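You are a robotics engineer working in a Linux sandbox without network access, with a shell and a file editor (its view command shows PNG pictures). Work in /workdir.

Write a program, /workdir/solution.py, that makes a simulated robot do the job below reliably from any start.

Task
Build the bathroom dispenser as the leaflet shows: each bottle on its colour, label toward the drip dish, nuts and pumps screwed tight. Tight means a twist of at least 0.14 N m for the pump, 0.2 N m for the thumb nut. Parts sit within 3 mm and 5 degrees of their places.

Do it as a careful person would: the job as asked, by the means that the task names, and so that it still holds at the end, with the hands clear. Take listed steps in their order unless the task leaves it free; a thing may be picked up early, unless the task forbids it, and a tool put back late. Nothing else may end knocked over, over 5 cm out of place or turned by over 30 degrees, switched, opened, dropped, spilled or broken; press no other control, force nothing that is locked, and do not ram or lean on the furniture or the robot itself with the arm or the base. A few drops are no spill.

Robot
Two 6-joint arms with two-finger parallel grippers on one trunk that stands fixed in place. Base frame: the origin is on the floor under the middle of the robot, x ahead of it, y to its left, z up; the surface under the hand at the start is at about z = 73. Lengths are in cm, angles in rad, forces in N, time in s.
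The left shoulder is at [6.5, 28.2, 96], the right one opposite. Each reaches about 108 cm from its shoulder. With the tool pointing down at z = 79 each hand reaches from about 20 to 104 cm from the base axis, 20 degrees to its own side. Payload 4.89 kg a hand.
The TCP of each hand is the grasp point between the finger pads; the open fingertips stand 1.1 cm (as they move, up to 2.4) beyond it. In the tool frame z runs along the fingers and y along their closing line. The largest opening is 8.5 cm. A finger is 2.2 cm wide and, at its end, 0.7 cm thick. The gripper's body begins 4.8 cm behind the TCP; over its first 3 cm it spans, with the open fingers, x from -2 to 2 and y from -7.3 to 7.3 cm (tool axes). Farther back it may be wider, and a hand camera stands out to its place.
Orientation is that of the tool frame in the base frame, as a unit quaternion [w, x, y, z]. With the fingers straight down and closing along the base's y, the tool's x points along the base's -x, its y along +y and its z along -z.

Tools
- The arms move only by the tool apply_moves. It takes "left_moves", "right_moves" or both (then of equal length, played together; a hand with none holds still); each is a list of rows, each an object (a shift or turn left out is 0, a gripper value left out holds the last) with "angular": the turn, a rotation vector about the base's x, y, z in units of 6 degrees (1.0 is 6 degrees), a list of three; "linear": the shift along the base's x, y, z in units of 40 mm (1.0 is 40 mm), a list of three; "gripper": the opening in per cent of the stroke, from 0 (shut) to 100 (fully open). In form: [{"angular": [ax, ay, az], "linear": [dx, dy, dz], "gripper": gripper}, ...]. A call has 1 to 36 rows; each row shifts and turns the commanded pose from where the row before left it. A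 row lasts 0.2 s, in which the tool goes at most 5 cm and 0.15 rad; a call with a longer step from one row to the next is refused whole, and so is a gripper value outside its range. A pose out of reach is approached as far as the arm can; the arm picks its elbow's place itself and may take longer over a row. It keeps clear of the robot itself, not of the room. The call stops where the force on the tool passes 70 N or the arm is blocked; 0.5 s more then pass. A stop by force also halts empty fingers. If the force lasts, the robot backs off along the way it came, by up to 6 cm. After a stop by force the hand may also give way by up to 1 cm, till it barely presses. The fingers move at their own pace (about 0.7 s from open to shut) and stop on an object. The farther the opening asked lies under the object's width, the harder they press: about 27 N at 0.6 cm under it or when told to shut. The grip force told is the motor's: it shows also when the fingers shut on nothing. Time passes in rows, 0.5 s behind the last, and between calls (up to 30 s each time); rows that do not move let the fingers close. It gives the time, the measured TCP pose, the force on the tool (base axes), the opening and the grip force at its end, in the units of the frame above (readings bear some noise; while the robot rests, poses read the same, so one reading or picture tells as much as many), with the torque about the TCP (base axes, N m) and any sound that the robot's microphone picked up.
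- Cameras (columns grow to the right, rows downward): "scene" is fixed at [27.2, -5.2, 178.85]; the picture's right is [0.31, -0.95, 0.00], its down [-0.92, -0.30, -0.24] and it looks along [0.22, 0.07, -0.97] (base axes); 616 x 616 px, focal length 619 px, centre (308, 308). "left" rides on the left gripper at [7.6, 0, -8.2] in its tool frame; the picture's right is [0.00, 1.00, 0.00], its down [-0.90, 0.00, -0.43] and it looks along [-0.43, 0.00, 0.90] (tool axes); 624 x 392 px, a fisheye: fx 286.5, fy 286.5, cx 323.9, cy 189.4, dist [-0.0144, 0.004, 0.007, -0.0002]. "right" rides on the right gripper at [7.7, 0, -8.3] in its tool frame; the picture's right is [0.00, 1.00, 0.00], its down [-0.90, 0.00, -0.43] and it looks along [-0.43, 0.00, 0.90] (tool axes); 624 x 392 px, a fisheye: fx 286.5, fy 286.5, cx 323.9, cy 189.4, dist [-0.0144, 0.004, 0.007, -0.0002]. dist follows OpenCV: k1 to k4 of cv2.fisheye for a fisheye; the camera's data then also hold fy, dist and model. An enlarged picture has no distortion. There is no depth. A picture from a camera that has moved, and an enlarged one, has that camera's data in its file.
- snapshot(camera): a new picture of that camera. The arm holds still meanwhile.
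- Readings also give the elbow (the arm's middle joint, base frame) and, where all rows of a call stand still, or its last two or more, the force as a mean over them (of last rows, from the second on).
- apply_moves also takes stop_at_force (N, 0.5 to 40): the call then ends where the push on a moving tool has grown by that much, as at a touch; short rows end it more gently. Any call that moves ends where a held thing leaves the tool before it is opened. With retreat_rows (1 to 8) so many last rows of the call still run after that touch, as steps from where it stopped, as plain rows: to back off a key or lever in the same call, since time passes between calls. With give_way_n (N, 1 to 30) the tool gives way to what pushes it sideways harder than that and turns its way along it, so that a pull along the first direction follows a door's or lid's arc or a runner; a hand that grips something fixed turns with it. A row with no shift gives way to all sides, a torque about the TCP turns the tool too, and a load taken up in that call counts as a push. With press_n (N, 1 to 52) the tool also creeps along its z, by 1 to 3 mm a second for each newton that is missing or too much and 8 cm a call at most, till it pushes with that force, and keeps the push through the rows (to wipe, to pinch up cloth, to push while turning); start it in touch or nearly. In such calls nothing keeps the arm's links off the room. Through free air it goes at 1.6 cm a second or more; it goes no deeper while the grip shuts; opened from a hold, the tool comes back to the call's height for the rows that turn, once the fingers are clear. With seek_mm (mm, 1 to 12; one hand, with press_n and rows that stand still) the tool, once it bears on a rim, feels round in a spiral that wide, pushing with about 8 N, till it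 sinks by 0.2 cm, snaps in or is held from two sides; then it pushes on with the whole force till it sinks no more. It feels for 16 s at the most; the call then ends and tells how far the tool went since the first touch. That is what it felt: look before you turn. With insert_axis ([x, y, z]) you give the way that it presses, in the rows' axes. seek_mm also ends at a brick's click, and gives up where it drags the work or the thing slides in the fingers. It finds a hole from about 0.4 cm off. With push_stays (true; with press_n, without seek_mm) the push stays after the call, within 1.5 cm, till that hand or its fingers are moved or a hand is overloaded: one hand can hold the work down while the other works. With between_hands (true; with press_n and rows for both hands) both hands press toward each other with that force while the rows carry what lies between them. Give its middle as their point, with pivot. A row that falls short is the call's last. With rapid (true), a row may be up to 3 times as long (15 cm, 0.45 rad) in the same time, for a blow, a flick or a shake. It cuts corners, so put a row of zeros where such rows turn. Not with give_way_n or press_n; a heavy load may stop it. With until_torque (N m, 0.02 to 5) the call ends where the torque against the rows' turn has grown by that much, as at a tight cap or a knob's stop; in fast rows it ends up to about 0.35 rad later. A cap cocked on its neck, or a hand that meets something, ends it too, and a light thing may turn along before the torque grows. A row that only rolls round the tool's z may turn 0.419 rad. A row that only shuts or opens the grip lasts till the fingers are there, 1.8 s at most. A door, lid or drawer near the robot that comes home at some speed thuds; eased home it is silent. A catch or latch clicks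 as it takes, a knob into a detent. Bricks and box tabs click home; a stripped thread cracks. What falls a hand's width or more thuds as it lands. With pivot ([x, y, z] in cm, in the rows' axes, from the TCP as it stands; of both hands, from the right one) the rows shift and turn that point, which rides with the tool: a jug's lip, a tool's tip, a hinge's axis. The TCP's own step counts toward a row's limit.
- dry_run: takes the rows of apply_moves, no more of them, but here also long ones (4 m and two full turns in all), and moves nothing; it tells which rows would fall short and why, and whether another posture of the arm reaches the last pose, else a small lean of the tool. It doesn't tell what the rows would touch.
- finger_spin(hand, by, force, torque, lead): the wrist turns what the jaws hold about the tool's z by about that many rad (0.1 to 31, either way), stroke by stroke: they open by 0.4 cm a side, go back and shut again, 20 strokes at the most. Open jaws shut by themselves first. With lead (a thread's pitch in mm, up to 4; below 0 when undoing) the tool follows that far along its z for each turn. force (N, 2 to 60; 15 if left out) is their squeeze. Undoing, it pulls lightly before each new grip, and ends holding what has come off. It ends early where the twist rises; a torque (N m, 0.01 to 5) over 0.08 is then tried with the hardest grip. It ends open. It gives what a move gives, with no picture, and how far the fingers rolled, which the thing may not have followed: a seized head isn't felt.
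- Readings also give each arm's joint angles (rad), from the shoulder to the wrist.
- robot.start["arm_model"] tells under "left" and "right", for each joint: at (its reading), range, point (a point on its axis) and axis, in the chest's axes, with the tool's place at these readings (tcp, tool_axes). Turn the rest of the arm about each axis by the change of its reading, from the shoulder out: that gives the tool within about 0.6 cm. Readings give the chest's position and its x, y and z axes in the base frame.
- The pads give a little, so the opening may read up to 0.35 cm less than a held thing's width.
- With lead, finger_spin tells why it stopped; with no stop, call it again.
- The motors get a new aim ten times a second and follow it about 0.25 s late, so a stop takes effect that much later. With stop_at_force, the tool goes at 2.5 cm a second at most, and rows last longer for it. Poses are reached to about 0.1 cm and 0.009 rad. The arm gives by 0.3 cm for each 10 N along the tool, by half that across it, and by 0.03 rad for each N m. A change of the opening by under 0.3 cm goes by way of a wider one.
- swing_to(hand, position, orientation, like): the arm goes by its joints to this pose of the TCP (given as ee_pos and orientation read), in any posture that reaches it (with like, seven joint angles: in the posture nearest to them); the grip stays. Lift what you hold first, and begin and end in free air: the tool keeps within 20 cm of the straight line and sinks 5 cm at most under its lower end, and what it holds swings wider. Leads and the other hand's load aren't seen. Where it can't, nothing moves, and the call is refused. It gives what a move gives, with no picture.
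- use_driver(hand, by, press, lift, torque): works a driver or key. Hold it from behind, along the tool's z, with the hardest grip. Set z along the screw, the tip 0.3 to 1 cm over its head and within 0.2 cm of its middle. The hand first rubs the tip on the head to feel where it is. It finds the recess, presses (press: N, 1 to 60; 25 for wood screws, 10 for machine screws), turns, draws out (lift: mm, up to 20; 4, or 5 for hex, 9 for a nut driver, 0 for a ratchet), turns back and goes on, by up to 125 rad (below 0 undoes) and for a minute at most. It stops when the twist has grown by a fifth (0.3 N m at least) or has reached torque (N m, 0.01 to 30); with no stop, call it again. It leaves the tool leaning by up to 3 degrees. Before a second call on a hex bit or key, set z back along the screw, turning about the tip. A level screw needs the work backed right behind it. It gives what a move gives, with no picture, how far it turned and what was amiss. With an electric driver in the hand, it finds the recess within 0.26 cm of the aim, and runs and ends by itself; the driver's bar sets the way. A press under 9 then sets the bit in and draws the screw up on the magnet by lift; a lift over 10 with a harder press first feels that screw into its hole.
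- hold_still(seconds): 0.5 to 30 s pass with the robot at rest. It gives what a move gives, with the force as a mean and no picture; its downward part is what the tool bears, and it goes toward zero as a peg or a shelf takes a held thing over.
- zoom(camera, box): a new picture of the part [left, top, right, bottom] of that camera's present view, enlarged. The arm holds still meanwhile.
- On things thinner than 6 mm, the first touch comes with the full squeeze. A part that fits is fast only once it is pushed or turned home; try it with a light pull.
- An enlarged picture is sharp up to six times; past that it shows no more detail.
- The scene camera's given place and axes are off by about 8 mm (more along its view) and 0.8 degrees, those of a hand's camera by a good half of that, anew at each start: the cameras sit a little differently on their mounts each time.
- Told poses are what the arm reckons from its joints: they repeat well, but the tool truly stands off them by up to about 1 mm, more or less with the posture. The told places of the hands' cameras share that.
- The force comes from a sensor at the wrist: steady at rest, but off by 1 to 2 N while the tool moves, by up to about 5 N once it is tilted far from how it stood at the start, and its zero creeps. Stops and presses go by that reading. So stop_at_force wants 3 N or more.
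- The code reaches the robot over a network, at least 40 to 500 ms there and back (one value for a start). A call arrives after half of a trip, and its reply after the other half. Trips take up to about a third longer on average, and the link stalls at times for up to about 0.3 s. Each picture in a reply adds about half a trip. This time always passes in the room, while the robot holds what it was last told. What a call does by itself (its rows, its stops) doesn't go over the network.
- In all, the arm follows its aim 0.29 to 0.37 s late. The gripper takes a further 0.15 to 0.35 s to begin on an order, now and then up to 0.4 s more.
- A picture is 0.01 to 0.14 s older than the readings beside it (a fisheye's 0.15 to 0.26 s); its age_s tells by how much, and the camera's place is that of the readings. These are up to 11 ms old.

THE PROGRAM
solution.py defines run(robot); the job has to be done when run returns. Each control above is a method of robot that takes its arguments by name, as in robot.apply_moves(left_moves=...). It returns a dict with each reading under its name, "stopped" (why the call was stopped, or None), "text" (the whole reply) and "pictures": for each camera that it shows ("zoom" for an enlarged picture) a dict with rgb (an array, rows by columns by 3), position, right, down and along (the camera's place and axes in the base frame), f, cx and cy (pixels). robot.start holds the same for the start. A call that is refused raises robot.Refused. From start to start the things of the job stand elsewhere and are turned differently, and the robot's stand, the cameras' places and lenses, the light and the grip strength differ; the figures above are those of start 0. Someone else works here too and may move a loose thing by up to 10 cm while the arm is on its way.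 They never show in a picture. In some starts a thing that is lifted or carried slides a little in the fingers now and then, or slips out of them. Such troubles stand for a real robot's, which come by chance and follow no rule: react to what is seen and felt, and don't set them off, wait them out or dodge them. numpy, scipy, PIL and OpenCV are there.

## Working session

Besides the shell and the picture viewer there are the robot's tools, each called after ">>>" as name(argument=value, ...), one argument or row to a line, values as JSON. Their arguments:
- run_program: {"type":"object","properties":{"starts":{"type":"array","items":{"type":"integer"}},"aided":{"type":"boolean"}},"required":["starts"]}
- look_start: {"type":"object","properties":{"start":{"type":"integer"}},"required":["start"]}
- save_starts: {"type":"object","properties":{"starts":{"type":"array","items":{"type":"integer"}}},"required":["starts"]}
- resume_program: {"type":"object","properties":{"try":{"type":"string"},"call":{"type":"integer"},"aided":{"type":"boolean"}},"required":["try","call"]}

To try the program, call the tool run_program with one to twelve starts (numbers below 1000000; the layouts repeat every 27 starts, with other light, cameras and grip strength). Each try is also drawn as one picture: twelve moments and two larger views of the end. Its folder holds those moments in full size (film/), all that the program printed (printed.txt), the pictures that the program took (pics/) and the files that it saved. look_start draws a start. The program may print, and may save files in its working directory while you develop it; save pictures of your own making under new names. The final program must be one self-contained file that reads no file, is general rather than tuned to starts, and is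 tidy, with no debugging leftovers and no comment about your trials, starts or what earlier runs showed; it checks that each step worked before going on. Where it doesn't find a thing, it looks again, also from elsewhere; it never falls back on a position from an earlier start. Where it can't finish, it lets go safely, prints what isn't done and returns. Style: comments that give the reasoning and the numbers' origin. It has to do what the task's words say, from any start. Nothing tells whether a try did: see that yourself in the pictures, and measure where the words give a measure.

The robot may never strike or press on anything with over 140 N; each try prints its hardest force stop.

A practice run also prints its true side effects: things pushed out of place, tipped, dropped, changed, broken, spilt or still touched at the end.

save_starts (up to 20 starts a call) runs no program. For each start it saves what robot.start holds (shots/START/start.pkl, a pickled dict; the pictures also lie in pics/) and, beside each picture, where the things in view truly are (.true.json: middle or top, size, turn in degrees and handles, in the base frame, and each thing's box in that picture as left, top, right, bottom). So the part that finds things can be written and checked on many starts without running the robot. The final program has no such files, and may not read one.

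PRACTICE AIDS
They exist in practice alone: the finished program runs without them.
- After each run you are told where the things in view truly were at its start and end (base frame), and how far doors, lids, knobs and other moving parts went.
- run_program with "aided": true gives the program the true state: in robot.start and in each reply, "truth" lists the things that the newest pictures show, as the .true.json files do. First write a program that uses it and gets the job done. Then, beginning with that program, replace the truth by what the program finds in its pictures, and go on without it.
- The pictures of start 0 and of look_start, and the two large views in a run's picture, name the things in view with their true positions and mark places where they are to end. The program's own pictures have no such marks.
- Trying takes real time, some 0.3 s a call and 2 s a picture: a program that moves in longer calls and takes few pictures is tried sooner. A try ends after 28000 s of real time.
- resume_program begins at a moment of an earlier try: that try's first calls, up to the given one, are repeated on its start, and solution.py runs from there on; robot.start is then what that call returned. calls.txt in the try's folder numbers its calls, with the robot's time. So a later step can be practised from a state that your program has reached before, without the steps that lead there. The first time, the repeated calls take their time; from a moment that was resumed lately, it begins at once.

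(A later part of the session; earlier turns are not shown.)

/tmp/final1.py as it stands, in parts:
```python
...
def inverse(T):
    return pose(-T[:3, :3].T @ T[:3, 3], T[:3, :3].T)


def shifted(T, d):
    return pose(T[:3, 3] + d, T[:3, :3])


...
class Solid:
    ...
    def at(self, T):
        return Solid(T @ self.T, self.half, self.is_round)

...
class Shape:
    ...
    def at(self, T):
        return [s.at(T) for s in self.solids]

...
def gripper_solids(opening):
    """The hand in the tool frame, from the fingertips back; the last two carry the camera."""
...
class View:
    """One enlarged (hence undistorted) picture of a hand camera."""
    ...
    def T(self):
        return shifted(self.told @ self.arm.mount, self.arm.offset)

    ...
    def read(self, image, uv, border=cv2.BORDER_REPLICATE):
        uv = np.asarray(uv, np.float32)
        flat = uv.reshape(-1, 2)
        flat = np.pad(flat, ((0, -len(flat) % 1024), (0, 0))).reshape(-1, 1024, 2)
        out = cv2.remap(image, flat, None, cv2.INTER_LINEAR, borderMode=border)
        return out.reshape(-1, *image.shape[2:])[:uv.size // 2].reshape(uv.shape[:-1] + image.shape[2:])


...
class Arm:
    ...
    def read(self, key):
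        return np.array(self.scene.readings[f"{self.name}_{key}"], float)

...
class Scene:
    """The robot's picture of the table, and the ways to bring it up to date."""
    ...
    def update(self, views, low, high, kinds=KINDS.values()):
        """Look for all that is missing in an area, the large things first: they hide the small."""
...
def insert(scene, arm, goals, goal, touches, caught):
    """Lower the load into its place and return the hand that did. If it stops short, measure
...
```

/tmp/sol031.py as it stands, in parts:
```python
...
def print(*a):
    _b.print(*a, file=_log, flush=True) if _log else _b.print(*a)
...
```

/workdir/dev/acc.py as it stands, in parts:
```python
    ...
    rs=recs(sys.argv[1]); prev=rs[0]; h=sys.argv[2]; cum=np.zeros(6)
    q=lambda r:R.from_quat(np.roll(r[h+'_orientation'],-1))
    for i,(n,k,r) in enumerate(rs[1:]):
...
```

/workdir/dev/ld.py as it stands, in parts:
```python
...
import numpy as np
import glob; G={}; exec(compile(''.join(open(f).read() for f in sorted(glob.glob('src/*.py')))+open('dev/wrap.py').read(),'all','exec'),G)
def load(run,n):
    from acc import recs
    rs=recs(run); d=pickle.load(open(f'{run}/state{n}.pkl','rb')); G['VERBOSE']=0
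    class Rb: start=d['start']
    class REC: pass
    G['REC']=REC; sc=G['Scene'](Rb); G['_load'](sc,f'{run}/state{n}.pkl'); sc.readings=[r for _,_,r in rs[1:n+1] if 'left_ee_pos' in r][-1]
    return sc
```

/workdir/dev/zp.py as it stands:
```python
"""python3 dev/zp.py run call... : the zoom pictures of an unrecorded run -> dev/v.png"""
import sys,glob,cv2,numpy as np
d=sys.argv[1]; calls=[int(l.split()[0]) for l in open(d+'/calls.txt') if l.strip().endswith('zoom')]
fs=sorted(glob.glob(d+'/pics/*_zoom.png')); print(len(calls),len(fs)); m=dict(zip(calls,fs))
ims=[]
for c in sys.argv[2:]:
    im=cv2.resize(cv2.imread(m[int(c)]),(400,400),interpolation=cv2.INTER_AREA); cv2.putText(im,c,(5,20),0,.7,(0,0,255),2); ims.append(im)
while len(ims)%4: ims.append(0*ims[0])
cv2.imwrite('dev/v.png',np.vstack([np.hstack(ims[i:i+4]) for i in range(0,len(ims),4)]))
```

```bash
cd /workdir; cat dev/wrap.py; python3 dev/zp.py runs/034_start2026 259 277 279 283 300 302 304 307 326 328 330 346; ls runs/034_start2026/pics | head -5; cat runs/034_start2026/pics/$(ls runs/034_start2026/pics | grep json | tail -1)
```

```text
# ---- dev wrapper: records replies, logs to a file, can replay a recorded try up to a call ----
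import pickle as _pk, time as _t, os as _os, builtins as _b, traceback as _tb
REPLAY = globals().get('REPLAY')   # (folder, number of calls) or None
_log = None
def print(*a):
    _b.print(*a, file=_log, flush=True) if _log else _b.print(*a)
class _End(BaseException): pass
class _Rec:
    def __init__(s, robot):
        s.r = robot; s.Refused = robot.Refused; s.n = 0; s.old = []; s.t0 = _t.time(); s.truth = {}; s.clock = 0
        s.out = open('rec.pkl', 'wb'); s.start = robot.start
        if REPLAY:
            with open(REPLAY[0] + '/rec.pkl', 'rb') as f:
                s.start = _pk.load(f)
                try:
                    while len(s.old) < REPLAY[1]: s.old.append(_pk.load(f))
                except EOFError: pass
        _pk.dump(s.start, s.out); s.note(s.start)
    def note(s, r):
        if r.get('truth'): s.last_truth = r['truth']
        for t in r.get('truth', []): s.truth[(t['name'], tuple(np.round(np.array(t['centre']) / 2)))] = t
    def __getattr__(s, name):
        def call(**k):
            if s.n < len(s.old):
                nm, k0, r = s.old[s.n]
                if nm != name: print('REPLAY DIVERGES at', s.n + 1, nm, name); raise _End()
                keep = r
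                r = {**r, 'pictures': {c: {**p, 'rgb': cv2.imdecode(p['rgb'], 1)} for c, p in r.get('pictures', {}).items()}}
            else:
                r = getattr(s.r, name)(**k)
                keep = {**r, 'pictures': {c: {**p, 'rgb': cv2.imencode('.png', p['rgb'])[1]} for c, p in r.get('pictures', {}).items()}}
            s.n += 1; _pk.dump((name, k, keep), s.out); s.out.flush(); s.note(r); s.clock = r.get('clock', s.clock)
            if name != 'zoom':
                h = k.get('hand') or ('left' if 'left_moves' in k else 'right')
                o = {a: b for a, b in k.items() if not a.endswith('moves') and a != 'hand'}
                print(f"   [{s.n}] {s.clock:.0f}s/{_t.time()-s.t0:.0f}r {name[:6]} {h[0]} n{len(k.get(h+'_moves',[]))} {o or ''} p{r[h+'_ee_pos']} F{r[h+'_contact_force']} Tz{r[h+'_torque'][2]} op{r[h+'_opening']}/{r[h+'_grip_force']} {r['stopped'] or ''}",
                      *[l for l in r['text'].split('\n') if l and not l.startswith(('left', 'right', 'chest', 'clock', 'truth'))])
            else: print(f"   [{s.n}] zoom {k['camera'][0]}")
            return r
        return call
_fit = fit
_names = {id(v): k for k, v in list(globals().items()) if isinstance(v, Shape)}
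VERBOSE = globals().get('VERBOSE', 1)
def fit(shape, T, views, *a, **k):
    F, share = _fit(shape, T, views, *a, **k)
    if VERBOSE and shape not in (PUMP_BODY,) and (share > .3 or VERBOSE > 1 or len(views) < 3):
        print(f"      fit {_names.get(id(shape))} v{len(views)} s{share:.2f} {F[:3,3].round(2)} yaw {yaw_of(F):.1f} tilt {tilt_of(F):.1f} d {(F-T)[:3,3].round(2)} {gap(F,T)[1]:.1f}")
    return F, share
def _dump(sc, name):
    _pk.dump(dict(first=getattr(sc, 'first_run', None) or _os.getcwd(), first_places=[(k.name, T) for k, T in sc.first_places], start=REC.start0, base=sc.base, table=sc.table, pocket_colours=sc.pocket_colours, bare=sc.bare,
        fixtures=[(s.T, s.half, s.is_round) for s in sc.fixtures], unseen=[(s.T, s.half, s.is_round) for s in sc.unseen],
        parts=[(p.kind.name, {k: v for k, v in vars(p).items() if k not in ('kind', 'shape', 'views')}) for p in sc.parts],
        arms=[(a.offset, a.mount, a.grey) for a in sc.arms]), open(name, 'wb'))
def _load(sc, name):
    d = _pk.load(open(name, 'rb')); now = sc.readings; REC.start0 = d['start']
    for k in ('base', 'table', 'pocket_colours', 'bare'): setattr(sc, k, d[k])
    sc.fixtures, sc.unseen = [[Solid(*s) for s in d[k]] for k in ('fixtures', 'unseen')]
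    for n, v in d['parts']: p = Part(KINDS[n], None, []); p.sure = p.labelled = bool(v.get('known')); p.sure |= n != 'pump'; vars(p).update(v); sc.parts.append(p)
    for a, v in zip(sc.arms, d['arms']): a.offset, a.mount, a.grey = v
    sc.first_run = run = d.get('first') or _os.path.dirname(name)
    n = min(int(f[5:-4]) for f in _os.listdir(run) if f.startswith('state'))
    sc.first_places = [(KINDS[k], T) for k, T in d.get('first_places') or [(k, v['T']) for k, v in _pk.load(open(f'{run}/state{n}.pkl', 'rb'))['parts'] if KINDS[k].grasps]]
    with open(run + '/rec.pkl', 'rb') as f:
        _pk.load(f)
        for _ in range(n):
            nm, k, r = _pk.load(f)
            if 'left_ee_pos' in r: sc.readings = r
            if nm == 'zoom':
                arm = sc.arms[k['camera'] == 'right']; p = r['pictures']['zoom']
                v = View({**p, 'rgb': cv2.imdecode(p['rgb'], 1)}, arm); v.tool = arm.tool
                v.hand = [s.at(arm.tool) for s in gripper_solids(arm.opening)[:-2]] + arm.other.solids(); sc.first_views.append(v)
    sc.first_views = sc.first_views[-(18 if int(_os.path.basename(run)[:3]) < 27 else 20):]; sc.readings = now
RESUME = globals().get('RESUME')   # a state file
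_install, _survey, _init = install, Scene.survey, Scene.__init__
def install(scene, name, seats, *a, **k):
    if RESUME and any(p.placed and p.kind.name == name and np.linalg.norm((p.T - seats[0].T)[:2, 3]) < 1 for p in scene.parts): return
    _install(scene, name, seats, *a, **k)
    _state(scene, name)
def _state(scene, name): _dump(scene, f'state{REC.n + REC.n0}.pkl'); print('STATE', name, REC.n + REC.n0)
def _new_survey(sc):
    if RESUME: _load(sc, RESUME)
    else:
        _survey(sc); _dump(sc, f'state{REC.n}.pkl'); print('STATE survey', REC.n, {k.name: sc.missing(k) for k in KINDS.values() if sc.missing(k)})
Scene.survey = _new_survey
def _new_init(sc, robot):
    REC.start0 = {k: v for k, v in robot.start.items() if k != 'truth'}; REC.n0 = 0; now = robot.start
    if RESUME: robot.start = _pk.load(open(RESUME, 'rb'))['start']; REC.n0 = int(RESUME.split('state')[-1][:-4])
    _init(sc, robot); robot.start = now
    if 'left_ee_pos' in now: sc.readings = now
    elif RESUME: sc.readings = robot.hold_still(seconds=0.5)
    globals()['SC'] = sc
Scene.__init__ = _new_init
_run = run
_persist = persist
def persist(step, *a, **k):
    try: return _persist(step, *a, **k)
    except (Failure, Trouble): raise
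    except Exception: print('CRASH', _tb.format_exc()); raise
def _locked(f):
    def g(*a, **k):
        import fcntl, ctypes, gc
        with open(f'/tmp/lock{_os.getpid() % 2}', 'w') as l:
            fcntl.flock(l, fcntl.LOCK_EX); r = f(*a, **k); gc.collect(); ctypes.CDLL('libc.so.6').malloc_trim(0); return r
    return g
Scene.update = _locked(Scene.update); Scene.seek_moved = _locked(Scene.seek_moved)
def run(robot):
    global _log
    np.set_printoptions(precision=2, suppress=True, linewidth=200)
    _log = open('log.txt', 'w'); r = _Rec(robot); globals()['REC'] = r
    try: _run(r)
    except _End: pass
    except Exception: print(_tb.format_exc()); _b.print(_tb.format_exc()[-600:])
    _pk.dump(list(r.truth.values()), open('truth.pkl', 'wb'))
    import resource; _b.print(f'real {_t.time()-r.t0:.0f} cpu {_t.process_time():.0f} mem {resource.getrusage(0).ru_maxrss>>10}', *[l.strip()[:90] for l in open('log.txt') if l.startswith(('Not', 'The dispenser'))][-1:])
342 342
000_left.json
000_left.png
000_right.json
000_right.png
000_scene.json
{"position": [52.66, 0.87, 111.34], "right": [-0.0016, 1.0, -0.0016], "down": [0.9653, 0.002, 0.2612], "along": [0.2612, -0.0011, -0.9653], "f": 433.1, "cx": 311.6, "cy": 312.8, "age_s": 0.185}
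```

View /workdir/dev/v.png

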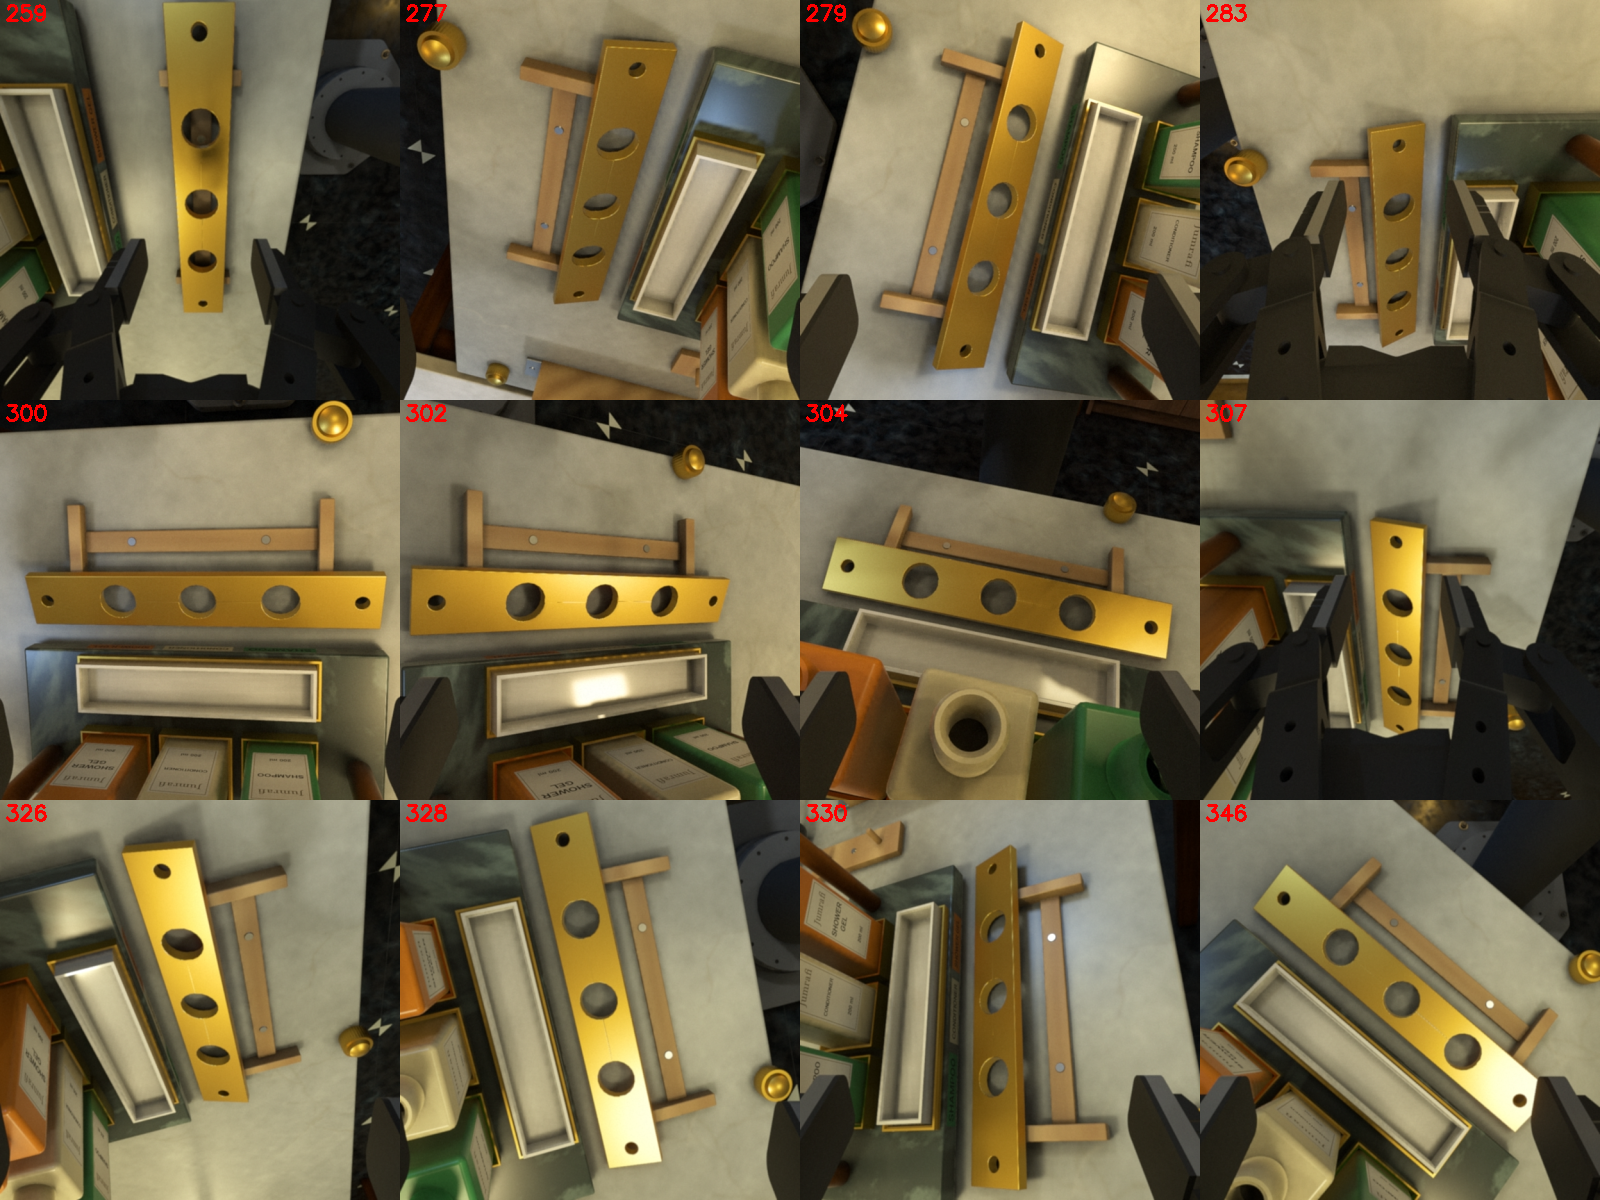

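>>> save_starts(
  starts=[2026,2024],
)

```text
shots/2026: start.pkl, pics/000_scene.true.json, pics/000_right.true.json, pics/000_left.true.json
shots/2024: start.pkl, pics/000_scene.true.json, pics/000_right.true.json, pics/000_left.true.json
```

```bash
cd /workdir; cat runs/034_start2024/printed.txt; ls runs/034_start2026/pics | sed -n '4,14p'; head -50 runs/034_start2026/calls.txt | awk '{printf "%s:%s ", $1, substr($4,1,1)}'; echo; grep -il "left the tool\|left the fingers" runs/*/log.txt | wc -l; grep -n "BAR" runs/0[23]*/log.txt | grep -v "tilt 0\.[0-9] \|tilt 1\.[0-9] " | awk '{print $1}' | cut -d: -f1 | sort | uniq -c
```

```text
Trying again, since the left arm was stopped in row 23 (left hand): the held thing left the tool.
The dish sits 0.6 mm and 0.4 degrees off its place.
The bottle sits 0.6 mm and 0.7 degrees off its place.
The bottle sits 1.0 mm and 0.8 degrees off its place.
The bottle did not go home (0.7 cm short); lifting it to try again.
The bottle sits 0.7 mm and 0.3 degrees off its place.
The sleeve sits 0.2 mm and 0.3 degrees off its place.
The sleeve sits 1.0 mm and 0.2 degrees off its place.
The bar sits 0.6 mm and 0.6 degrees off its place.
The nut holds 0.34 N m.
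Trying again, since the right arm was stopped in row 10 (right hand): the held thing left the tool.
The nut did not go home (-0.0 cm short); lifting it to try again.
Trying again, since the left arm fell short.
The base has moved; going on from where it stands now.
The nut holds 0.27 N m.
The pump sits 1.2 mm and 0.2 degrees off its place.
The pump holds 0.22 N m after 536 degrees.
The pump sits 0.6 mm and 0.3 degrees off its place.
The pump holds 0.21 N m after 535 degrees.
The pump sits 0.4 mm and 0.1 degrees off its place.
The pump holds 0.21 N m after 536 degrees.
The dispenser is built.
000_right.png
000_scene.json
000_scene.png
006_zoom.json
006_zoom.png
010_zoom.json
010_zoom.png
013_zoom.json
013_zoom.png
015_zoom.json
015_zoom.png
1:a 2:a 3:a 4:a 5:z 6:a 7:a 8:z 9:a 10:z 11:a 12:z 13:a 14:z 15:a 16:z 17:a 18:z 19:a 20:z 21:a 22:z 23:a 24:z 25:a 26:z 27:a 28:a 29:z 30:a 31:z 32:a 33:z 34:a 35:z 36:a 37:z 38:a 39:z 40:a 41:z 42:a 43:z 44:a 45:z 46:a 47:z 48:a 49:z 50:a 
28
     44 runs/025_start13/log.txt
    115 runs/025_start17/log.txt
      2 runs/025_start2/log.txt
     26 runs/025_start4/log.txt
     36 runs/025_start7/log.txt
     15 runs/026_start16/log.txt
      8 runs/028_start15/log.txt
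     33 runs/028_start24/log.txt
     29 runs/030_start24/log.txt
     35 runs/031_start126/log.txt
     33 runs/031_start130/log.txt
```

```bash
cd /workdir; grep -n "^def \|^class " src/e_find.py src/a_geometry.py; sed -n '/^def calibrate/,/^def [a-z]/p' src/e_find.py; sed -n '/^def fit_fallen/,/^def [a-z]/p' src/e_find.py; sed -n '/^class Shape/,/^def /p' src/a_geometry.py
```

```text
src/e_find.py:6:class Overhead:
src/e_find.py:96:class FallSearch(Overhead):
src/e_find.py:178:def fit_fallen(shape, T, views, others):
src/e_find.py:193:def depths(shape, T, solids):
src/e_find.py:200:def overlaps(shape, T, solids):
src/e_find.py:205:def best_views(shape, T, views, others=(), count=6):
src/e_find.py:214:def colours(tones):
src/e_find.py:220:def colour_at(points, views, solids=()):
src/e_find.py:233:def colour_of(shape, T, views, others=()):
src/e_find.py:239:def label_evidence(T, views, others):
src/e_find.py:260:class PumpSearch:
src/e_find.py:351:def turn_spout(T, views, others):
src/e_find.py:373:def fit_pump(T, views, others):
src/e_find.py:385:def calibrate(base, views, arms):
src/a_geometry.py:28:def unit(v):
src/a_geometry.py:33:def turn(axis, degrees):
src/a_geometry.py:37:def rotvec(R):
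src/a_geometry.py:41:def angle_between(a, b):
src/a_geometry.py:45:def wrap(degrees):
src/a_geometry.py:49:def pose(p=(0, 0, 0), R=np.eye(3)):
src/a_geometry.py:55:def upright(x, y, z, yaw=0.0):
src/a_geometry.py:59:def inverse(T):
src/a_geometry.py:63:def shifted(T, d):
src/a_geometry.py:67:def raised(T, height):
src/a_geometry.py:71:def backed(T, distance):
src/a_geometry.py:76:def nudged(T, twist):
src/a_geometry.py:81:def between(A, B, share):
src/a_geometry.py:86:def gap(A, B):
src/a_geometry.py:92:def carry(T, points):
src/a_geometry.py:96:def carry_all(poses, points):
src/a_geometry.py:100:def poses_from(positions, rotations):
src/a_geometry.py:106:def heading(v):
src/a_geometry.py:110:def yaw_of(T):
src/a_geometry.py:114:def tilt_of(T):
src/a_geometry.py:118:def frame(z, x):
src/a_geometry.py:125:def grid(*axes):
src/a_geometry.py:129:def span(half, step):
src/a_geometry.py:134:class Solid:
src/a_geometry.py:186:def box(x, y, z):
src/a_geometry.py:192:def cylinder(radius, z, x=0.0, y=0.0):
src/a_geometry.py:196:def rod(p, q, radius):
src/a_geometry.py:204:def line(p, q, radius=0.0, step=0.25):
src/a_geometry.py:212:def rectangle(hx, hy, z, x=0.0, y=0.0, radius=0.0, step=0.25):
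src/a_geometry.py:217:def circle(radius, z, x=0.0, y=0.0, step=0.15):
src/a_geometry.py:223:class Shape:
src/a_geometry.py:244:def joined(*pieces):
def calibrate(base, views, arms):
    """Find both cameras' mounts and both arms' offsets from views of the base; return its pose.

    The base is fitted in each view alone, which tells which edges of that picture are its
    outline. One base pose and the arms' errors then have to explain all these edges.
    """
    # The base's shift and yaw; then for each arm the errors that the robot's description gives.
    prior = np.r_[5, 5, 2, 0.1, np.tile([0.02] * 3 + [1.0] * 3 + [0.07] * 3, 2)]

    def apply(x):
        for arm, errors in zip(arms, x[4:].reshape(2, 9)):
            arm.mount, arm.offset = nudged(np.eye(4), errors[:6]), errors[6:].copy()
        return nudged(base, np.r_[0, 0, x[3], x[:3]])

    def misfit(x):
        T = apply(x)
        return np.concatenate([((view.project(carry(T, marks))[0] - uv) * weights).sum(1)
                               for view, marks, uv, weights in seen] + [x / prior])

    x = np.zeros(len(prior))
    for search in ((0, 0, 0, 1.6, 1.6, 1.6), (0, 0, 0, 0.6, 0.6, 0), (0, 0, 0, 0.4, 0.4, 0), None):
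        T, seen = apply(x), []
        for view in views:
            F, share = fit(BASE, T, [view], np.ones(6), search)
            scan = Scan(BASE, F, view, 0.2)
            if share > 0.4 and scan.count > 400:
                offset, trust = scan.match(np.zeros(scan.count), 0.05)
                # Neighbouring samples share their errors, so each counts as 4 px off.
                seen.append((view, carry(inverse(F), scan.P), view.project(scan.P)[0] + offset[:, None] * scan.across,
                             np.sqrt(trust)[:, None] * scan.across / 4))
        x = least_squares(misfit, x, loss="soft_l1", x_scale=prior).x
    if any(sum(view.arm is arm for view, *_ in seen) < 4 for arm in arms):
        raise Trouble("the cameras did not see enough of the base")
    return apply(x)
def fit_fallen(shape, T, views, others):
    """Fit a part with all six freedoms, in each pose that its outline could be taken for."""
    if shape is PUMP:
        return fit_pump(T, views, others)
    turns = [np.eye(3)] if shape in (BAR, SLEEVE) else [np.eye(3), turn(EX, 180), turn(EY, 180)]
    if shape is NUT:  # it is about as tall as wide
        turns += [turn(EZ, spin) @ turn(EY, 90) for spin in range(0, 360, 45)]
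    starts = [T @ shape.turned(R) for R in turns]
    if shape is BAR:  # its holes repeat
        starts += [T @ pose(y * EY) for y in (POCKET_Y[0], POCKET_Y[2])]
    fits = [fit_near(shape, start, views, (3, 3, 3, 0.3, 0.3, 0.3),
                     [(0, 0, 0, 0.4, 0.4, 0.5), (8, 8, 0, 0.1, 0.1, 0.2)], others) for start in starts]
    return max(fits, key=lambda found: merit(shape, found[0], views, others))


def depths(shape, T, solids):
class Shape:
    """A part's model: solids, which hide and collide, and the edges that pictures show."""

    def __init__(self, solids, edges):
        self.solids, self.edges = solids, np.vstack(edges)
        self.skin = functools.cache(lambda step: np.vstack([s.skin(step) for s in solids]))
        low, high = self.skin(1.0).min(0), self.skin(1.0).max(0)
        self.middle, self.radius = (low + high) / 2, np.linalg.norm(high - low) / 2
        self.levers = np.sqrt(self.radius ** 2 - ((high - low) / 2) ** 2)  # its reach round each axis

    def at(self, T):
        return [s.at(T) for s in self.solids]

    def turned(self, R):
        """The pose that turns the shape about its middle."""
        return pose(self.middle - R @ self.middle, R)

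    def edges_at(self, T):
        return np.c_[carry(T, self.edges[:, :3]), self.edges[:, 3:6] @ T[:3, :3].T, self.edges[:, 6]]


def joined(*pieces):
```

```bash
cd /workdir; cat > dev/unrec.py <<'EOF'
"""Rebuild views of an unrecorded run from its pics."""
import sys,pickle,glob,json,cv2,numpy as np
G={}; exec(compile(''.join(open(f).read() for f in sorted(glob.glob('src/*.py'))),'all','exec'),G)
globals().update({k:v for k,v in G.items() if not k.startswith('__')})
np.set_printoptions(precision=2,suppress=True,linewidth=200)
class Run:
    def __init__(s,d):
        s.d=d; n=d.split('start')[-1]; s.start=pickle.load(open(f'shots/{n}/start.pkl','rb'))
        calls=[int(l.split()[0]) for l in open(d+'/calls.txt') if l.strip().endswith('zoom')]
        s.files=dict(zip(calls,sorted(glob.glob(d+'/pics/*_zoom.png')))); s.calls=calls
        class Rb: start=s.start
        s.sc=Scene(Rb)
    def put(s,arm,T,opening=8.53):
        r=dict(s.sc.readings); q=Rotation.from_matrix(T[:3,:3]).as_quat()
        r[arm.name+'_ee_pos']=T[:3,3]-arm.offset; r[arm.name+'_orientation']=[q[3],*q[:3]]; r[arm.name+'_opening']=opening; s.sc.readings=r
    def view(s,c,side,opening=8.53):
        f=s.files[c]; p=json.load(open(f[:-3]+'json')); p['rgb']=cv2.imread(f)[...,::-1]
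        arm=s.sc.arms[side=='r']; v=View(p,arm); T=shifted(v.told@inverse(arm.camera),arm.offset); s.put(arm,T,opening)
        v.tool=arm.tool; v.hand=[x.at(arm.tool) for x in gripper_solids(opening)[:-2]]; return v
    def tell(s,cs):
        for c in cs:
            p=json.load(open(s.files[c][:-3]+'json')); print(c,p['position'],np.round(p['along'],2),p['f'])
EOF
python3 - <<'EOF'
import sys; sys.path.insert(0,'dev')
from unrec import *
r=Run('runs/034_start2026'); r.tell(r.calls[:40])
EOF
python3 - <<'EOF'
import json
for c in ('scene',):
    t=json.load(open(f'/workdir/shots/2026/pics/000_{c}.true.json'))
    for x in (t if isinstance(t,list) else t.get('things',t)): print({k:x[k] for k in x if k in('name','centre','turn','middle')})
EOF
```

```text
5 [46.95, 14.04, 120.52] [ 0.3  -0.08 -0.95] 433.1
8 [61.01, 16.52, 109.73] [ 0.   -0.42 -0.91] 433.1
10 [40.4, 18.72, 109.14] [ 0.5  -0.41 -0.76] 433.1
12 [57.68, 1.45, 114.78] [ 0.09 -0.   -1.  ] 433.1
14 [54.94, -9.28, 110.93] [ 0.17  0.3  -0.94] 433.1
16 [62.33, -5.41, 116.38] [-0.03  0.17 -0.98] 433.1
18 [51.72, 16.29, 114.74] [ 0.1   0.   -0.99] 433.1
20 [65.85, 16.42, 115.3] [ 0.28 -0.   -0.96] 433.1
22 [73.63, 38.37, 114.81] [ 0.11  0.   -0.99] 433.1
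24 [62.68, 46.39, 114.74] [ 0.11 -0.   -0.99] 433.1
26 [51.69, 38.42, 114.78] [ 0.11 -0.   -0.99] 433.1
29 [61.02, -13.83, 109.61] [-0.    0.42 -0.91] 433.1
31 [40.4, -15.97, 109.16] [ 0.5   0.41 -0.77] 433.1
33 [57.81, 1.28, 114.87] [ 0.09  0.   -1.  ] 433.1
35 [54.97, 11.93, 110.83] [ 0.17 -0.29 -0.94] 433.1
37 [62.34, 8.17, 116.38] [-0.03 -0.18 -0.98] 433.1
39 [51.72, -13.66, 114.73] [ 0.11 -0.   -0.99] 433.1
41 [66.02, -13.63, 115.34] [ 0.27 -0.   -0.96] 433.1
43 [73.59, -35.58, 114.73] [ 0.11 -0.   -0.99] 433.1
45 [62.72, -43.71, 114.8] [ 0.1   0.   -0.99] 433.1
47 [51.78, -35.56, 114.82] [ 0.1 -0.  -1. ] 433.1
49 [60.99, -13.83, 109.46] [-0.    0.42 -0.91] 433.1
51 [62.37, 8.1, 116.33] [-0.03 -0.18 -0.98] 433.1
53 [51.64, -13.72, 114.57] [ 0.11 -0.   -0.99] 433.1
55 [62.64, -43.81, 114.6] [ 0.11  0.01 -0.99] 433.1
57 [51.77, -35.68, 114.67] [ 0.09 -0.   -1.  ] 433.1
59 [41.9, -36.24, 115.97] [-0.15  0.14 -0.98] 444.5
61 [23.83, -18.34, 111.91] [ 0.35 -0.35 -0.87] 443.0
63 [54.47, -13.16, 106.15] [-0.5  -0.5  -0.71] 443.3
65 [61.99, -31.04, 106.23] [-0.71 -0.   -0.71] 446.9
68 [40.45, 18.9, 109.29] [ 0.49 -0.42 -0.76] 433.1
71 [40.34, -16.07, 109.01] [ 0.5   0.41 -0.76] 433.1
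73 [62.3, 8.07, 116.23] [-0.03 -0.18 -0.98] 433.1
76 [65.88, 16.48, 115.47] [ 0.28  0.   -0.96] 433.1
79 [66.0, -13.72, 115.17] [ 0.27 -0.   -0.96] 433.1
82 [64.2, 29.88, 108.58] [ 0.5 -0.5 -0.7] 557.8
84 [86.26, 33.37, 103.11] [ 0.   -0.71 -0.71] 435.6
86 [68.33, 7.84, 108.82] [ 0.5   0.   -0.87] 433.8
88 [60.81, 7.81, 103.08] [ 0.71  0.   -0.71] 436.0
91 [54.84, 11.85, 110.7] [ 0.17 -0.29 -0.94] 433.1
{'name': 'shampoo bottle', 'centre': [76.1, 28.7, 79.4]}
{'name': 'conditioner bottle', 'centre': [60.1, 23.4, 79.4]}
{'name': 'shower gel bottle', 'centre': [48.8, 21.2, 79.4]}
{'name': 'teak sleeve', 'centre': [65.0, -19.5, 79.0]}
{'name': 'teak sleeve', 'centre': [72.0, -19.5, 79.0]}
{'name': 'drip dish', 'centre': [76.6, 5.4, 73.9]}
{'name': 'lock bar', 'centre': [47.0, 1.0, 74.6]}
{'name': 'thumb nut', 'centre': [44.0, -32.4, 74.0]}
{'name': 'thumb nut', 'centre': [39.1, 10.4, 74.0]}
{'name': 'pump', 'centre': [70.2, -44.1, 79.2]}
{'name': 'pump', 'centre': [80.5, -7.9, 75.2]}
{'name': 'pump', 'centre': [79.4, -27.3, 74.4]}
{'name': 'block battery', 'centre': [63.5, -46.5, 73.9]}
{'name': 'fuse', 'centre': [72.9, -44.6, 74.1]}
{'name': 'dispenser base', 'centre': [61.0, 1.0, 80.2]}
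{'name': 'teak surround', 'centre': [68.5, -58.8, 74.3]}
```

```bash
cd /workdir; for r in 025_start13 025_start17 025_start4 025_start7 028_start24 030_start24 031_start126 031_start130; do echo == $r; grep -n "Trying\|STATE bar\|STATE sleeve\|Not done\|The bar" runs/$r/log.txt | sed -n '/STATE sleeve/,$p' | cut -c1-130 | head -8; grep "fit BAR v3" runs/$r/log.txt | sort -k4 -r | head -2 | cut -c1-110; done; awk '{printf "%s:%s:%s ", $1, int($2), substr($4,1,1)}' runs/034_start2024/calls.txt | fold -w 200 | sed -n '14,24p'
```

```text
== 025_start13
633:STATE sleeve 252
659:STATE sleeve 268
674:! Trying again, since the left arm was stopped: what it held has left the tool.
895:The bar sits 0.3 mm and 0.7 degrees off its place.
896:STATE bar 373
957:! Trying again, since the right arm was stopped: what it held has left the tool.
1176:! Trying again, since the left arm was stopped: what it held has left the tool.
1284:! Trying again, since the right arm was stopped: what it held has left the tool.
      fit BAR v3 s0.86 [46.97 -8.92 74.92] yaw 179.4 tilt 178.5 d [ 0.02 -0.02 -0.01] 1.5
      fit BAR v3 s0.86 [46.97 -8.92 74.92] yaw -0.6 tilt 178.5 d [ 0.02 -0.02 -0.01] 1.5
== 025_start17
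679:STATE sleeve 254
708:STATE sleeve 272
724:! Trying again, since the left arm was stopped: what it held has left the tool.
966:Not done, since no bar is to be found: the lock bar, the thumb nuts, the pumps.
      fit BAR v3 s0.75 [56.96 -4.11 74.05] yaw 0.0 tilt 0.0 d [ 0.01  0.03 -0.01] 0.1
== 025_start4
653:STATE sleeve 228
666:! Trying again, since the right arm was stopped: what it held has left the tool.
787:STATE sleeve 284
801:! Trying again, since the right arm was stopped: what it held has left the tool.
880:The bar did not go home (0.6 cm short); lifting it to try again.
899:The bar sits 0.9 mm and 0.6 degrees off its place.
900:! Trying again, since the bar does not sit right.
944:The bar sits 1.4 mm and 2.6 degrees off its place.
      fit BAR v3 s0.82 [42.65  1.14 74.95] yaw 0.5 tilt 179.1 d [-0.01  0.03  0.01] 0.9
      fit BAR v3 s0.82 [42.65  1.14 74.95] yaw -179.5 tilt 179.1 d [-0.01  0.03  0.01] 0.9
== 025_start7
643:STATE sleeve 227
671:STATE sleeve 245
685:! Trying again, since the right arm was stopped: what it held has left the tool.
780:The bar did not go home (1.2 cm short); lifting it to try again.
811:The bar did not go home (1.3 cm short); lifting it to try again.
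842:The bar did not go home (0.6 cm short); lifting it to try again.
902:! Trying again, since the right hand missed the bar.
904:! Trying again, since the bar sits too badly in the fingers.
      fit BAR v3 s0.79 [52.14 11.31 74.18] yaw -0.9 tilt 0.0 d [0.01 0.   0.02] 0.0
      fit BAR v3 s0.75 [52.13 11.31 74.17] yaw -0.9 tilt 0.0 d [ 0.   -0.01  0.01] 0.0
== 028_start24
322:STATE sleeve 138
347:STATE sleeve 154
356:! Trying again, since the right arm was stopped in row 8 (right hand): the held thing left the tool.
422:Not done, since there is no way to take hold of the bar: the lock bar, the thumb nuts, the pumps.
      fit BAR v3 s0.78 [56.34  1.02 74.49] yaw 179.9 tilt 157.7 d [-0.06 -0.04  0.1 ] 1.7
      fit BAR v3 s0.63 [56.33 -4.99 74.5 ] yaw 179.9 tilt 157.7 d [-0.07 -0.05  0.13] 1.7
== 030_start24
346:STATE sleeve 140
369:STATE sleeve 155
378:! Trying again, since the right arm was stopped in row 11 (right hand): the held thing left the tool.
438:! Trying again, since the bar has left the fingers.
528:The bar sits 0.3 mm and 0.6 degrees off its place.
529:STATE bar 220
      fit BAR v3 s0.84 [68.61  1.06 85.4 ] yaw 0.2 tilt 1.0 d [ 0.07  0.   -0.02] 0.5
      fit BAR v3 s0.80 [68.6   1.1  85.46] yaw 0.2 tilt 0.3 d [0.01 0.01 0.08] 0.9
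== 031_start126
358:STATE sleeve 164
383:STATE sleeve 179
391:Trying again, since the bar has left the fingers.
482:The bar sits 0.5 mm and 0.4 degrees off its place.
483:STATE bar 217
532:Trying again, since the right arm was stopped in row 15 (right hand): the held thing left the tool.
      fit BAR v3 s0.82 [57.15  1.   74.98] yaw -179.6 tilt 179.2 d [-0.02  0.    0.1 ] 1.0
      fit BAR v3 s0.60 [57.2  -5.   74.98] yaw -179.6 tilt 179.2 d [-0.01 -0.    0.1 ] 1.1
== 031_start130
312:STATE sleeve 137
337:STATE sleeve 153
345:Trying again, since the bar has left the fingers.
433:The bar sits 0.5 mm and 0.2 degrees off its place.
434:STATE bar 195
      fit BAR v3 s0.73 [56.99 11.01 74.89] yaw -179.7 tilt 179.1 d [-0.03 -0.05 -0.  ] 0.1
      fit BAR v3 s0.59 [57.02  5.02 74.89] yaw -179.7 tilt 179.1 d [-0.04 -0.05  0.01] 0.0
277:798:z 278:798:z 279:800:a 280:803:a 281:804:a 282:807:a 283:808:a 284:809:a 285:814:a 286:819:a 287:819:z 288:819:z 289:821:a 290:822:a 291:824:a 292:826:a 293:828:a 294:828:z 295:831:a 296:831:z 
297:834:a 298:834:z 299:840:a 300:844:a 301:844:z 302:848:a 303:851:a 304:852:a 305:853:a 306:858:a 307:858:z 308:858:z 309:861:a 310:863:a 311:864:a 312:866:a 313:868:a 314:869:a 315:870:a 316:872:a 
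317:874:a 318:875:a 319:879:a 320:881:a 321:946:f 322:1013:f 323:1039:f 324:1040:a 325:1042:a 326:1043:a 327:1047:a 328:1048:a 329:1049:a 330:1050:a 331:1051:a 332:1052:a 333:1053:a 334:1055:a 335:105
7:a 336:1057:z 337:1059:a 338:1060:z 339:1062:a 340:1062:z 341:1066:a 342:1066:z 343:1068:a 344:1069:z 345:1071:a 346:1071:z 347:1075:a 348:1075:z 349:1078:a 350:1078:z 351:1082:a 352:1082:z 353:1114:
a 354:1114:z 355:1118:a 356:1120:a 357:1122:a 358:1124:a 359:1130:a 360:1130:z 361:1130:z 362:1133:a 363:1141:a 364:1142:a 365:1144:a 366:1144:z 367:1144:z 368:1148:a 369:1148:z 370:1149:a 371:1153:a 
372:1155:a 373:1156:a 374:1157:a 375:1158:a 376:1159:a 377:1161:a 378:1162:a 379:1164:a 380:1172:a 381:1173:a 382:1175:a 383:1177:a 384:1177:z 385:1180:a 386:1183:a 387:1185:a 388:1191:a 389:1193:a 39
0:1195:a 391:1196:a 392:1196:z 393:1199:a 394:1203:a 395:1205:a 396:1206:a 397:1207:a 398:1208:a 399:1209:a 400:1210:a 401:1211:a 402:1212:a 403:1213:a 404:1214:a 405:1215:a 406:1215:a 407:1216:a 408:
1218:a 409:1220:a 410:1254:a 411:1254:z 412:1258:a 413:1259:a 414:1260:a 415:1261:a 416:1266:a 417:1266:z 418:1266:z 419:1269:a 420:1272:a 421:1272:z 422:1276:a 423:1279:a 424:1280:a 425:1282:a 426:12
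88:a 427:1292:a 428:1292:z 429:1292:z 430:1296:a 431:1304:a 432:1306:a 433:1308:a 434:1308:z 435:1308:z 436:1312:a 437:1312:z 438:1314:a 439:1318:a 440:1320:a 441:1321:a 442:1322:a 443:1323:a 444:1324
:a 445:1325:a 446:1327:a 447:1329:a 448:1335:a 449:1336:a 450:1338:a 451:1340:a 452:1340:z 453:1343:a 454:1347:a 455:1349:a 456:1354:a 457:1355:a 458:1357:a 459:1359:a 460:1359:z 461:1361:a 462:1365:a
 463:1367:a 464:1371:a 465:1372:a 466:1373:a 467:1374:a 468:1375:a 469:1376:a 470:1377:a 471:1378:a 472:1379:a 473:1380:a 474:1381:a 475:1382:a 476:1384:a 477:1388:a 478:1390:a 479:1390:z 480:1393:a 4
```

```bash
cd /workdir; sed -n '372,530p' runs/030_start24/log.txt | grep -v "^      fit.*s0\.[0-6]" | cut -c1-190 | grep -v zoom | tail -60; ls runs/030_start24 runs/028_start24 | tr '\n' ' '
```

```text
      fit BAR v1 s0.89 [52.03  1.11 74.15] yaw 0.1 tilt 0.0 d [-0.14  0.1   0.01] 0.2
   [158] 335s/552r apply_ r n16 {'stop_at_force': 7.0} p[52.06, 0.92, 76.47] F[-0.2, 0.5, -0.1] Tz0.01 op5.96/0.0 
   [159] 337s/554r apply_ r n1  p[52.05, 0.93, 76.48] F[-0.4, -0.6, 3.8] Tz0.0 op4.2/21.6 
   [160] 338s/556r apply_ r n4 {'stop_at_force': 25} p[52.03, 0.91, 77.92] F[0.2, 0.5, -2.2] Tz-0.01 op4.2/21.2 
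   [161] 339s/557r apply_ r n1  p[52.04, 0.91, 78.48] F[0.0, -0.3, -3.0] Tz-0.02 op4.2/21.4 
   [162] 342s/561r apply_ r n16  p[68.59, 0.95, 104.13] F[-0.1, 0.7, -0.1] Tz-0.03 op0.29/2.4 stopped in row 11 (right hand): the held thing left the tool; the commanded pose is now the meas
! Trying again, since the right arm was stopped in row 11 (right hand): the held thing left the tool.
   [163] 345s/563r apply_ r n11  p[57.64, -29.34, 110.3] F[-1.2, 0.3, -1.2] Tz-0.05 op8.51/0.1 
   [164] 348s/565r apply_ l n10  p[65.88, 8.8, 101.33] F[-0.1, 0.6, 0.4] Tz0.01 op8.51/0.1 
   [166] 352s/569r apply_ l n16  p[66.79, 1.21, 104.45] F[0.1, 1.3, -1.6] Tz0.06 op8.51/0.2 
   [168] 356s/573r apply_ l n12  p[63.11, -3.66, 101.99] F[-0.4, 1.1, -0.2] Tz0.02 op8.51/0.0 
   [170] 358s/577r apply_ l n9  p[66.34, -0.66, 106.36] F[-2.2, 0.4, -0.1] Tz0.08 op8.51/0.0 
   [172] 365s/584r apply_ l n29  p[57.47, 31.62, 110.55] F[-3.8, 0.2, 1.5] Tz0.29 op8.51/0.0 
   [173] 371s/589r apply_ r n29  p[66.25, 2.77, 106.32] F[-0.8, -0.5, -0.9] Tz-0.01 op8.51/0.1 
   [175] 403s/644r apply_ r n4  p[64.01, 1.65, 112.74] F[-0.6, -0.2, -1.6] Tz-0.01 op8.51/0.1 
   [177] 406s/648r apply_ r n10  p[77.86, -11.75, 108.19] F[-3.9, 0.8, -1.5] Tz-0.31 op8.51/0.1 
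   [179] 409s/653r apply_ r n10  p[60.89, -8.64, 100.81] F[-0.3, -0.6, -2.4] Tz0.06 op8.51/0.0 
      fit BAR v3 s0.80 [68.6   1.1  85.46] yaw 0.2 tilt 0.3 d [0.01 0.01 0.08] 0.9
   [181] 419s/664r apply_ r n30  p[68.64, 1.17, 94.69] F[-0.4, -0.1, -0.4] Tz0.0 op6.05/0.1 
      fit BAR v1 s0.87 [68.58  1.15 85.48] yaw 0.3 tilt 0.3 d [-0.01  0.05  0.03] 0.1
   [183] 424s/668r apply_ r n16 {'stop_at_force': 7.0} p[68.63, 0.97, 87.84] F[-0.7, 0.0, 0.6] Tz0.0 op6.05/0.1 
   [184] 426s/671r apply_ r n1  p[68.67, 0.95, 87.83] F[-0.8, 0.3, -0.1] Tz0.0 op4.2/21.9 
   [185] 427s/674r apply_ r n4 {'stop_at_force': 25} p[68.66, 0.92, 89.33] F[-0.5, 1.0, -3.3] Tz-0.01 op4.2/22.2 
   [186] 429s/676r apply_ r n2  p[68.64, 0.95, 91.71] F[-0.3, 0.6, 0.0] Tz0.01 op0.0/17.4 stopped in row 2 (right hand): the held thing left the tool; the commanded pose is now the measured 
! Trying again, since the bar has left the fingers.
   [187] 433s/678r apply_ r n12  p[57.62, -29.28, 110.6] F[-1.3, 0.3, -1.7] Tz-0.1 op8.51/0.1 
   [188] 436s/680r apply_ l n10  p[65.87, 8.8, 101.35] F[-0.2, 0.3, 0.2] Tz0.01 op8.51/0.1 
   [190] 440s/683r apply_ l n16  p[66.76, 1.17, 104.42] F[-0.2, 1.4, -1.7] Tz0.05 op8.51/0.1 
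   [192] 443s/687r apply_ l n12  p[63.1, -3.63, 101.93] F[-0.6, 0.6, -0.3] Tz0.02 op8.51/0.0 
   [194] 446s/690r apply_ l n10  p[66.31, -0.64, 106.39] F[-2.5, 0.1, -0.1] Tz0.08 op8.51/0.1 
   [196] 453s/696r apply_ l n29  p[57.49, 31.53, 110.51] F[-3.2, 0.7, 0.0] Tz0.22 op8.51/0.0 
   [197] 459s/701r apply_ r n29  p[66.23, 2.78, 106.35] F[-0.4, -0.2, -0.3] Tz0.0 op8.51/0.0 
   [199] 488s/746r apply_ r n4  p[72.03, 1.74, 112.91] F[-2.6, 0.8, -0.2] Tz-0.08 op8.51/0.1 
   [201] 491s/750r apply_ r n10  p[61.03, -8.82, 100.92] F[-0.7, -1.0, -2.0] Tz0.04 op8.51/0.1 
   [203] 494s/754r apply_ r n10  p[61.6, 4.6, 103.62] F[0.5, -0.4, 0.0] Tz0.02 op8.51/0.1 
      fit BAR v3 s0.84 [68.61  1.06 85.4 ] yaw 0.2 tilt 1.0 d [ 0.07  0.   -0.02] 0.5
   [205] 504s/764r apply_ r n26  p[68.75, 1.03, 94.62] F[-0.8, 1.0, -0.1] Tz0.0 op6.05/0.1 
      fit BAR v1 s0.84 [68.57  1.11 85.47] yaw 0.4 tilt 1.0 d [-0.04  0.06  0.07] 0.2
   [207] 508s/769r apply_ r n16 {'stop_at_force': 7.0} p[68.61, 1.09, 87.76] F[-0.5, 0.0, 0.3] Tz-0.01 op6.05/0.1 
   [208] 510s/771r apply_ r n1  p[68.61, 1.08, 87.77] F[-1.3, -0.3, 0.0] Tz0.0 op4.2/21.7 
   [209] 512s/773r apply_ r n4 {'stop_at_force': 25} p[68.6, 1.07, 89.25] F[-0.9, 0.3, -2.3] Tz-0.03 op4.2/21.9 
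   [210] 513s/774r apply_ r n2  p[68.6, 1.05, 91.82] F[-0.7, 0.6, -2.5] Tz-0.03 op4.2/21.6 
   [211] 514s/775r apply_ r n3  p[68.59, 1.05, 91.86] F[-0.4, 0.8, -1.6] Tz-0.02 op4.2/21.8 
      fit None v1 s0.79 [-0.06  0.   -0.16] yaw 0.0 tilt 0.0 d [-0.06  0.   -0.16] 0.0
      fit None v2 s0.75 [68.67  1.17 92.  ] yaw -89.7 tilt 178.8 d [0.08 0.05 0.11] 0.9
   [214] 516s/780r apply_ r n3  p[68.63, 0.94, 91.81] F[-0.7, -0.5, -2.5] Tz-0.01 op4.2/22.3 
   [215] 520s/784r apply_ r n17 {'stop_at_force': 7.0} p[68.53, 1.02, 88.58] F[-0.6, 0.2, 0.1] Tz0.05 op4.2/22.1 stopped in row 14 (right hand): the force on the tool changed by as much as w
   [216] 523s/790r apply_ r n2 {'press_n': 15.0, 'seek_mm': 3.5, 'insert_axis': [0, 0, -1]} p[68.55, 1.12, 87.69] F[-1.0, 0.7, 0.1] Tz0.0 op4.2/21.8 stopped in row 2 (right hand): it sank an
   [217] 524s/791r apply_ r n1  p[68.56, 1.12, 87.69] F[-0.8, 0.4, -0.2] Tz-0.01 op5.04/0.1 
   [218] 526s/793r apply_ r n7  p[68.49, 1.22, 94.68] F[-0.3, 0.9, 0.1] Tz-0.03 op5.04/0.0 
      fit BAR v2 s0.75 [68.58  1.1  85.53] yaw 0.1 tilt 0.6 d [-0.03 -0.    0.01] 0.6
The bar sits 0.3 mm and 0.6 degrees off its place.
STATE bar 220
   [221] 530s/800r apply_ r n12  p[57.56, -29.29, 110.52] F[-1.3, 0.5, -1.8] Tz-0.11 op8.51/0.2 
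runs/028_start24: calls.txt film film.png log.txt pics printed.txt rec.pkl solution.py state104.pkl state122.pkl state138.pkl state154.pkl state47.pkl state63.pkl state80.pkl truth.pkl  runs/030_start24: calls.txt film film.png log.txt pics printed.txt rec.pkl solution.py state106.pkl state124.pkl state140.pkl state155.pkl state220.pkl state259.pkl state305.pkl state387.pkl state452.pkl state47.pkl state516.pkl state74.pkl state91.pkl truth.pkl 
```

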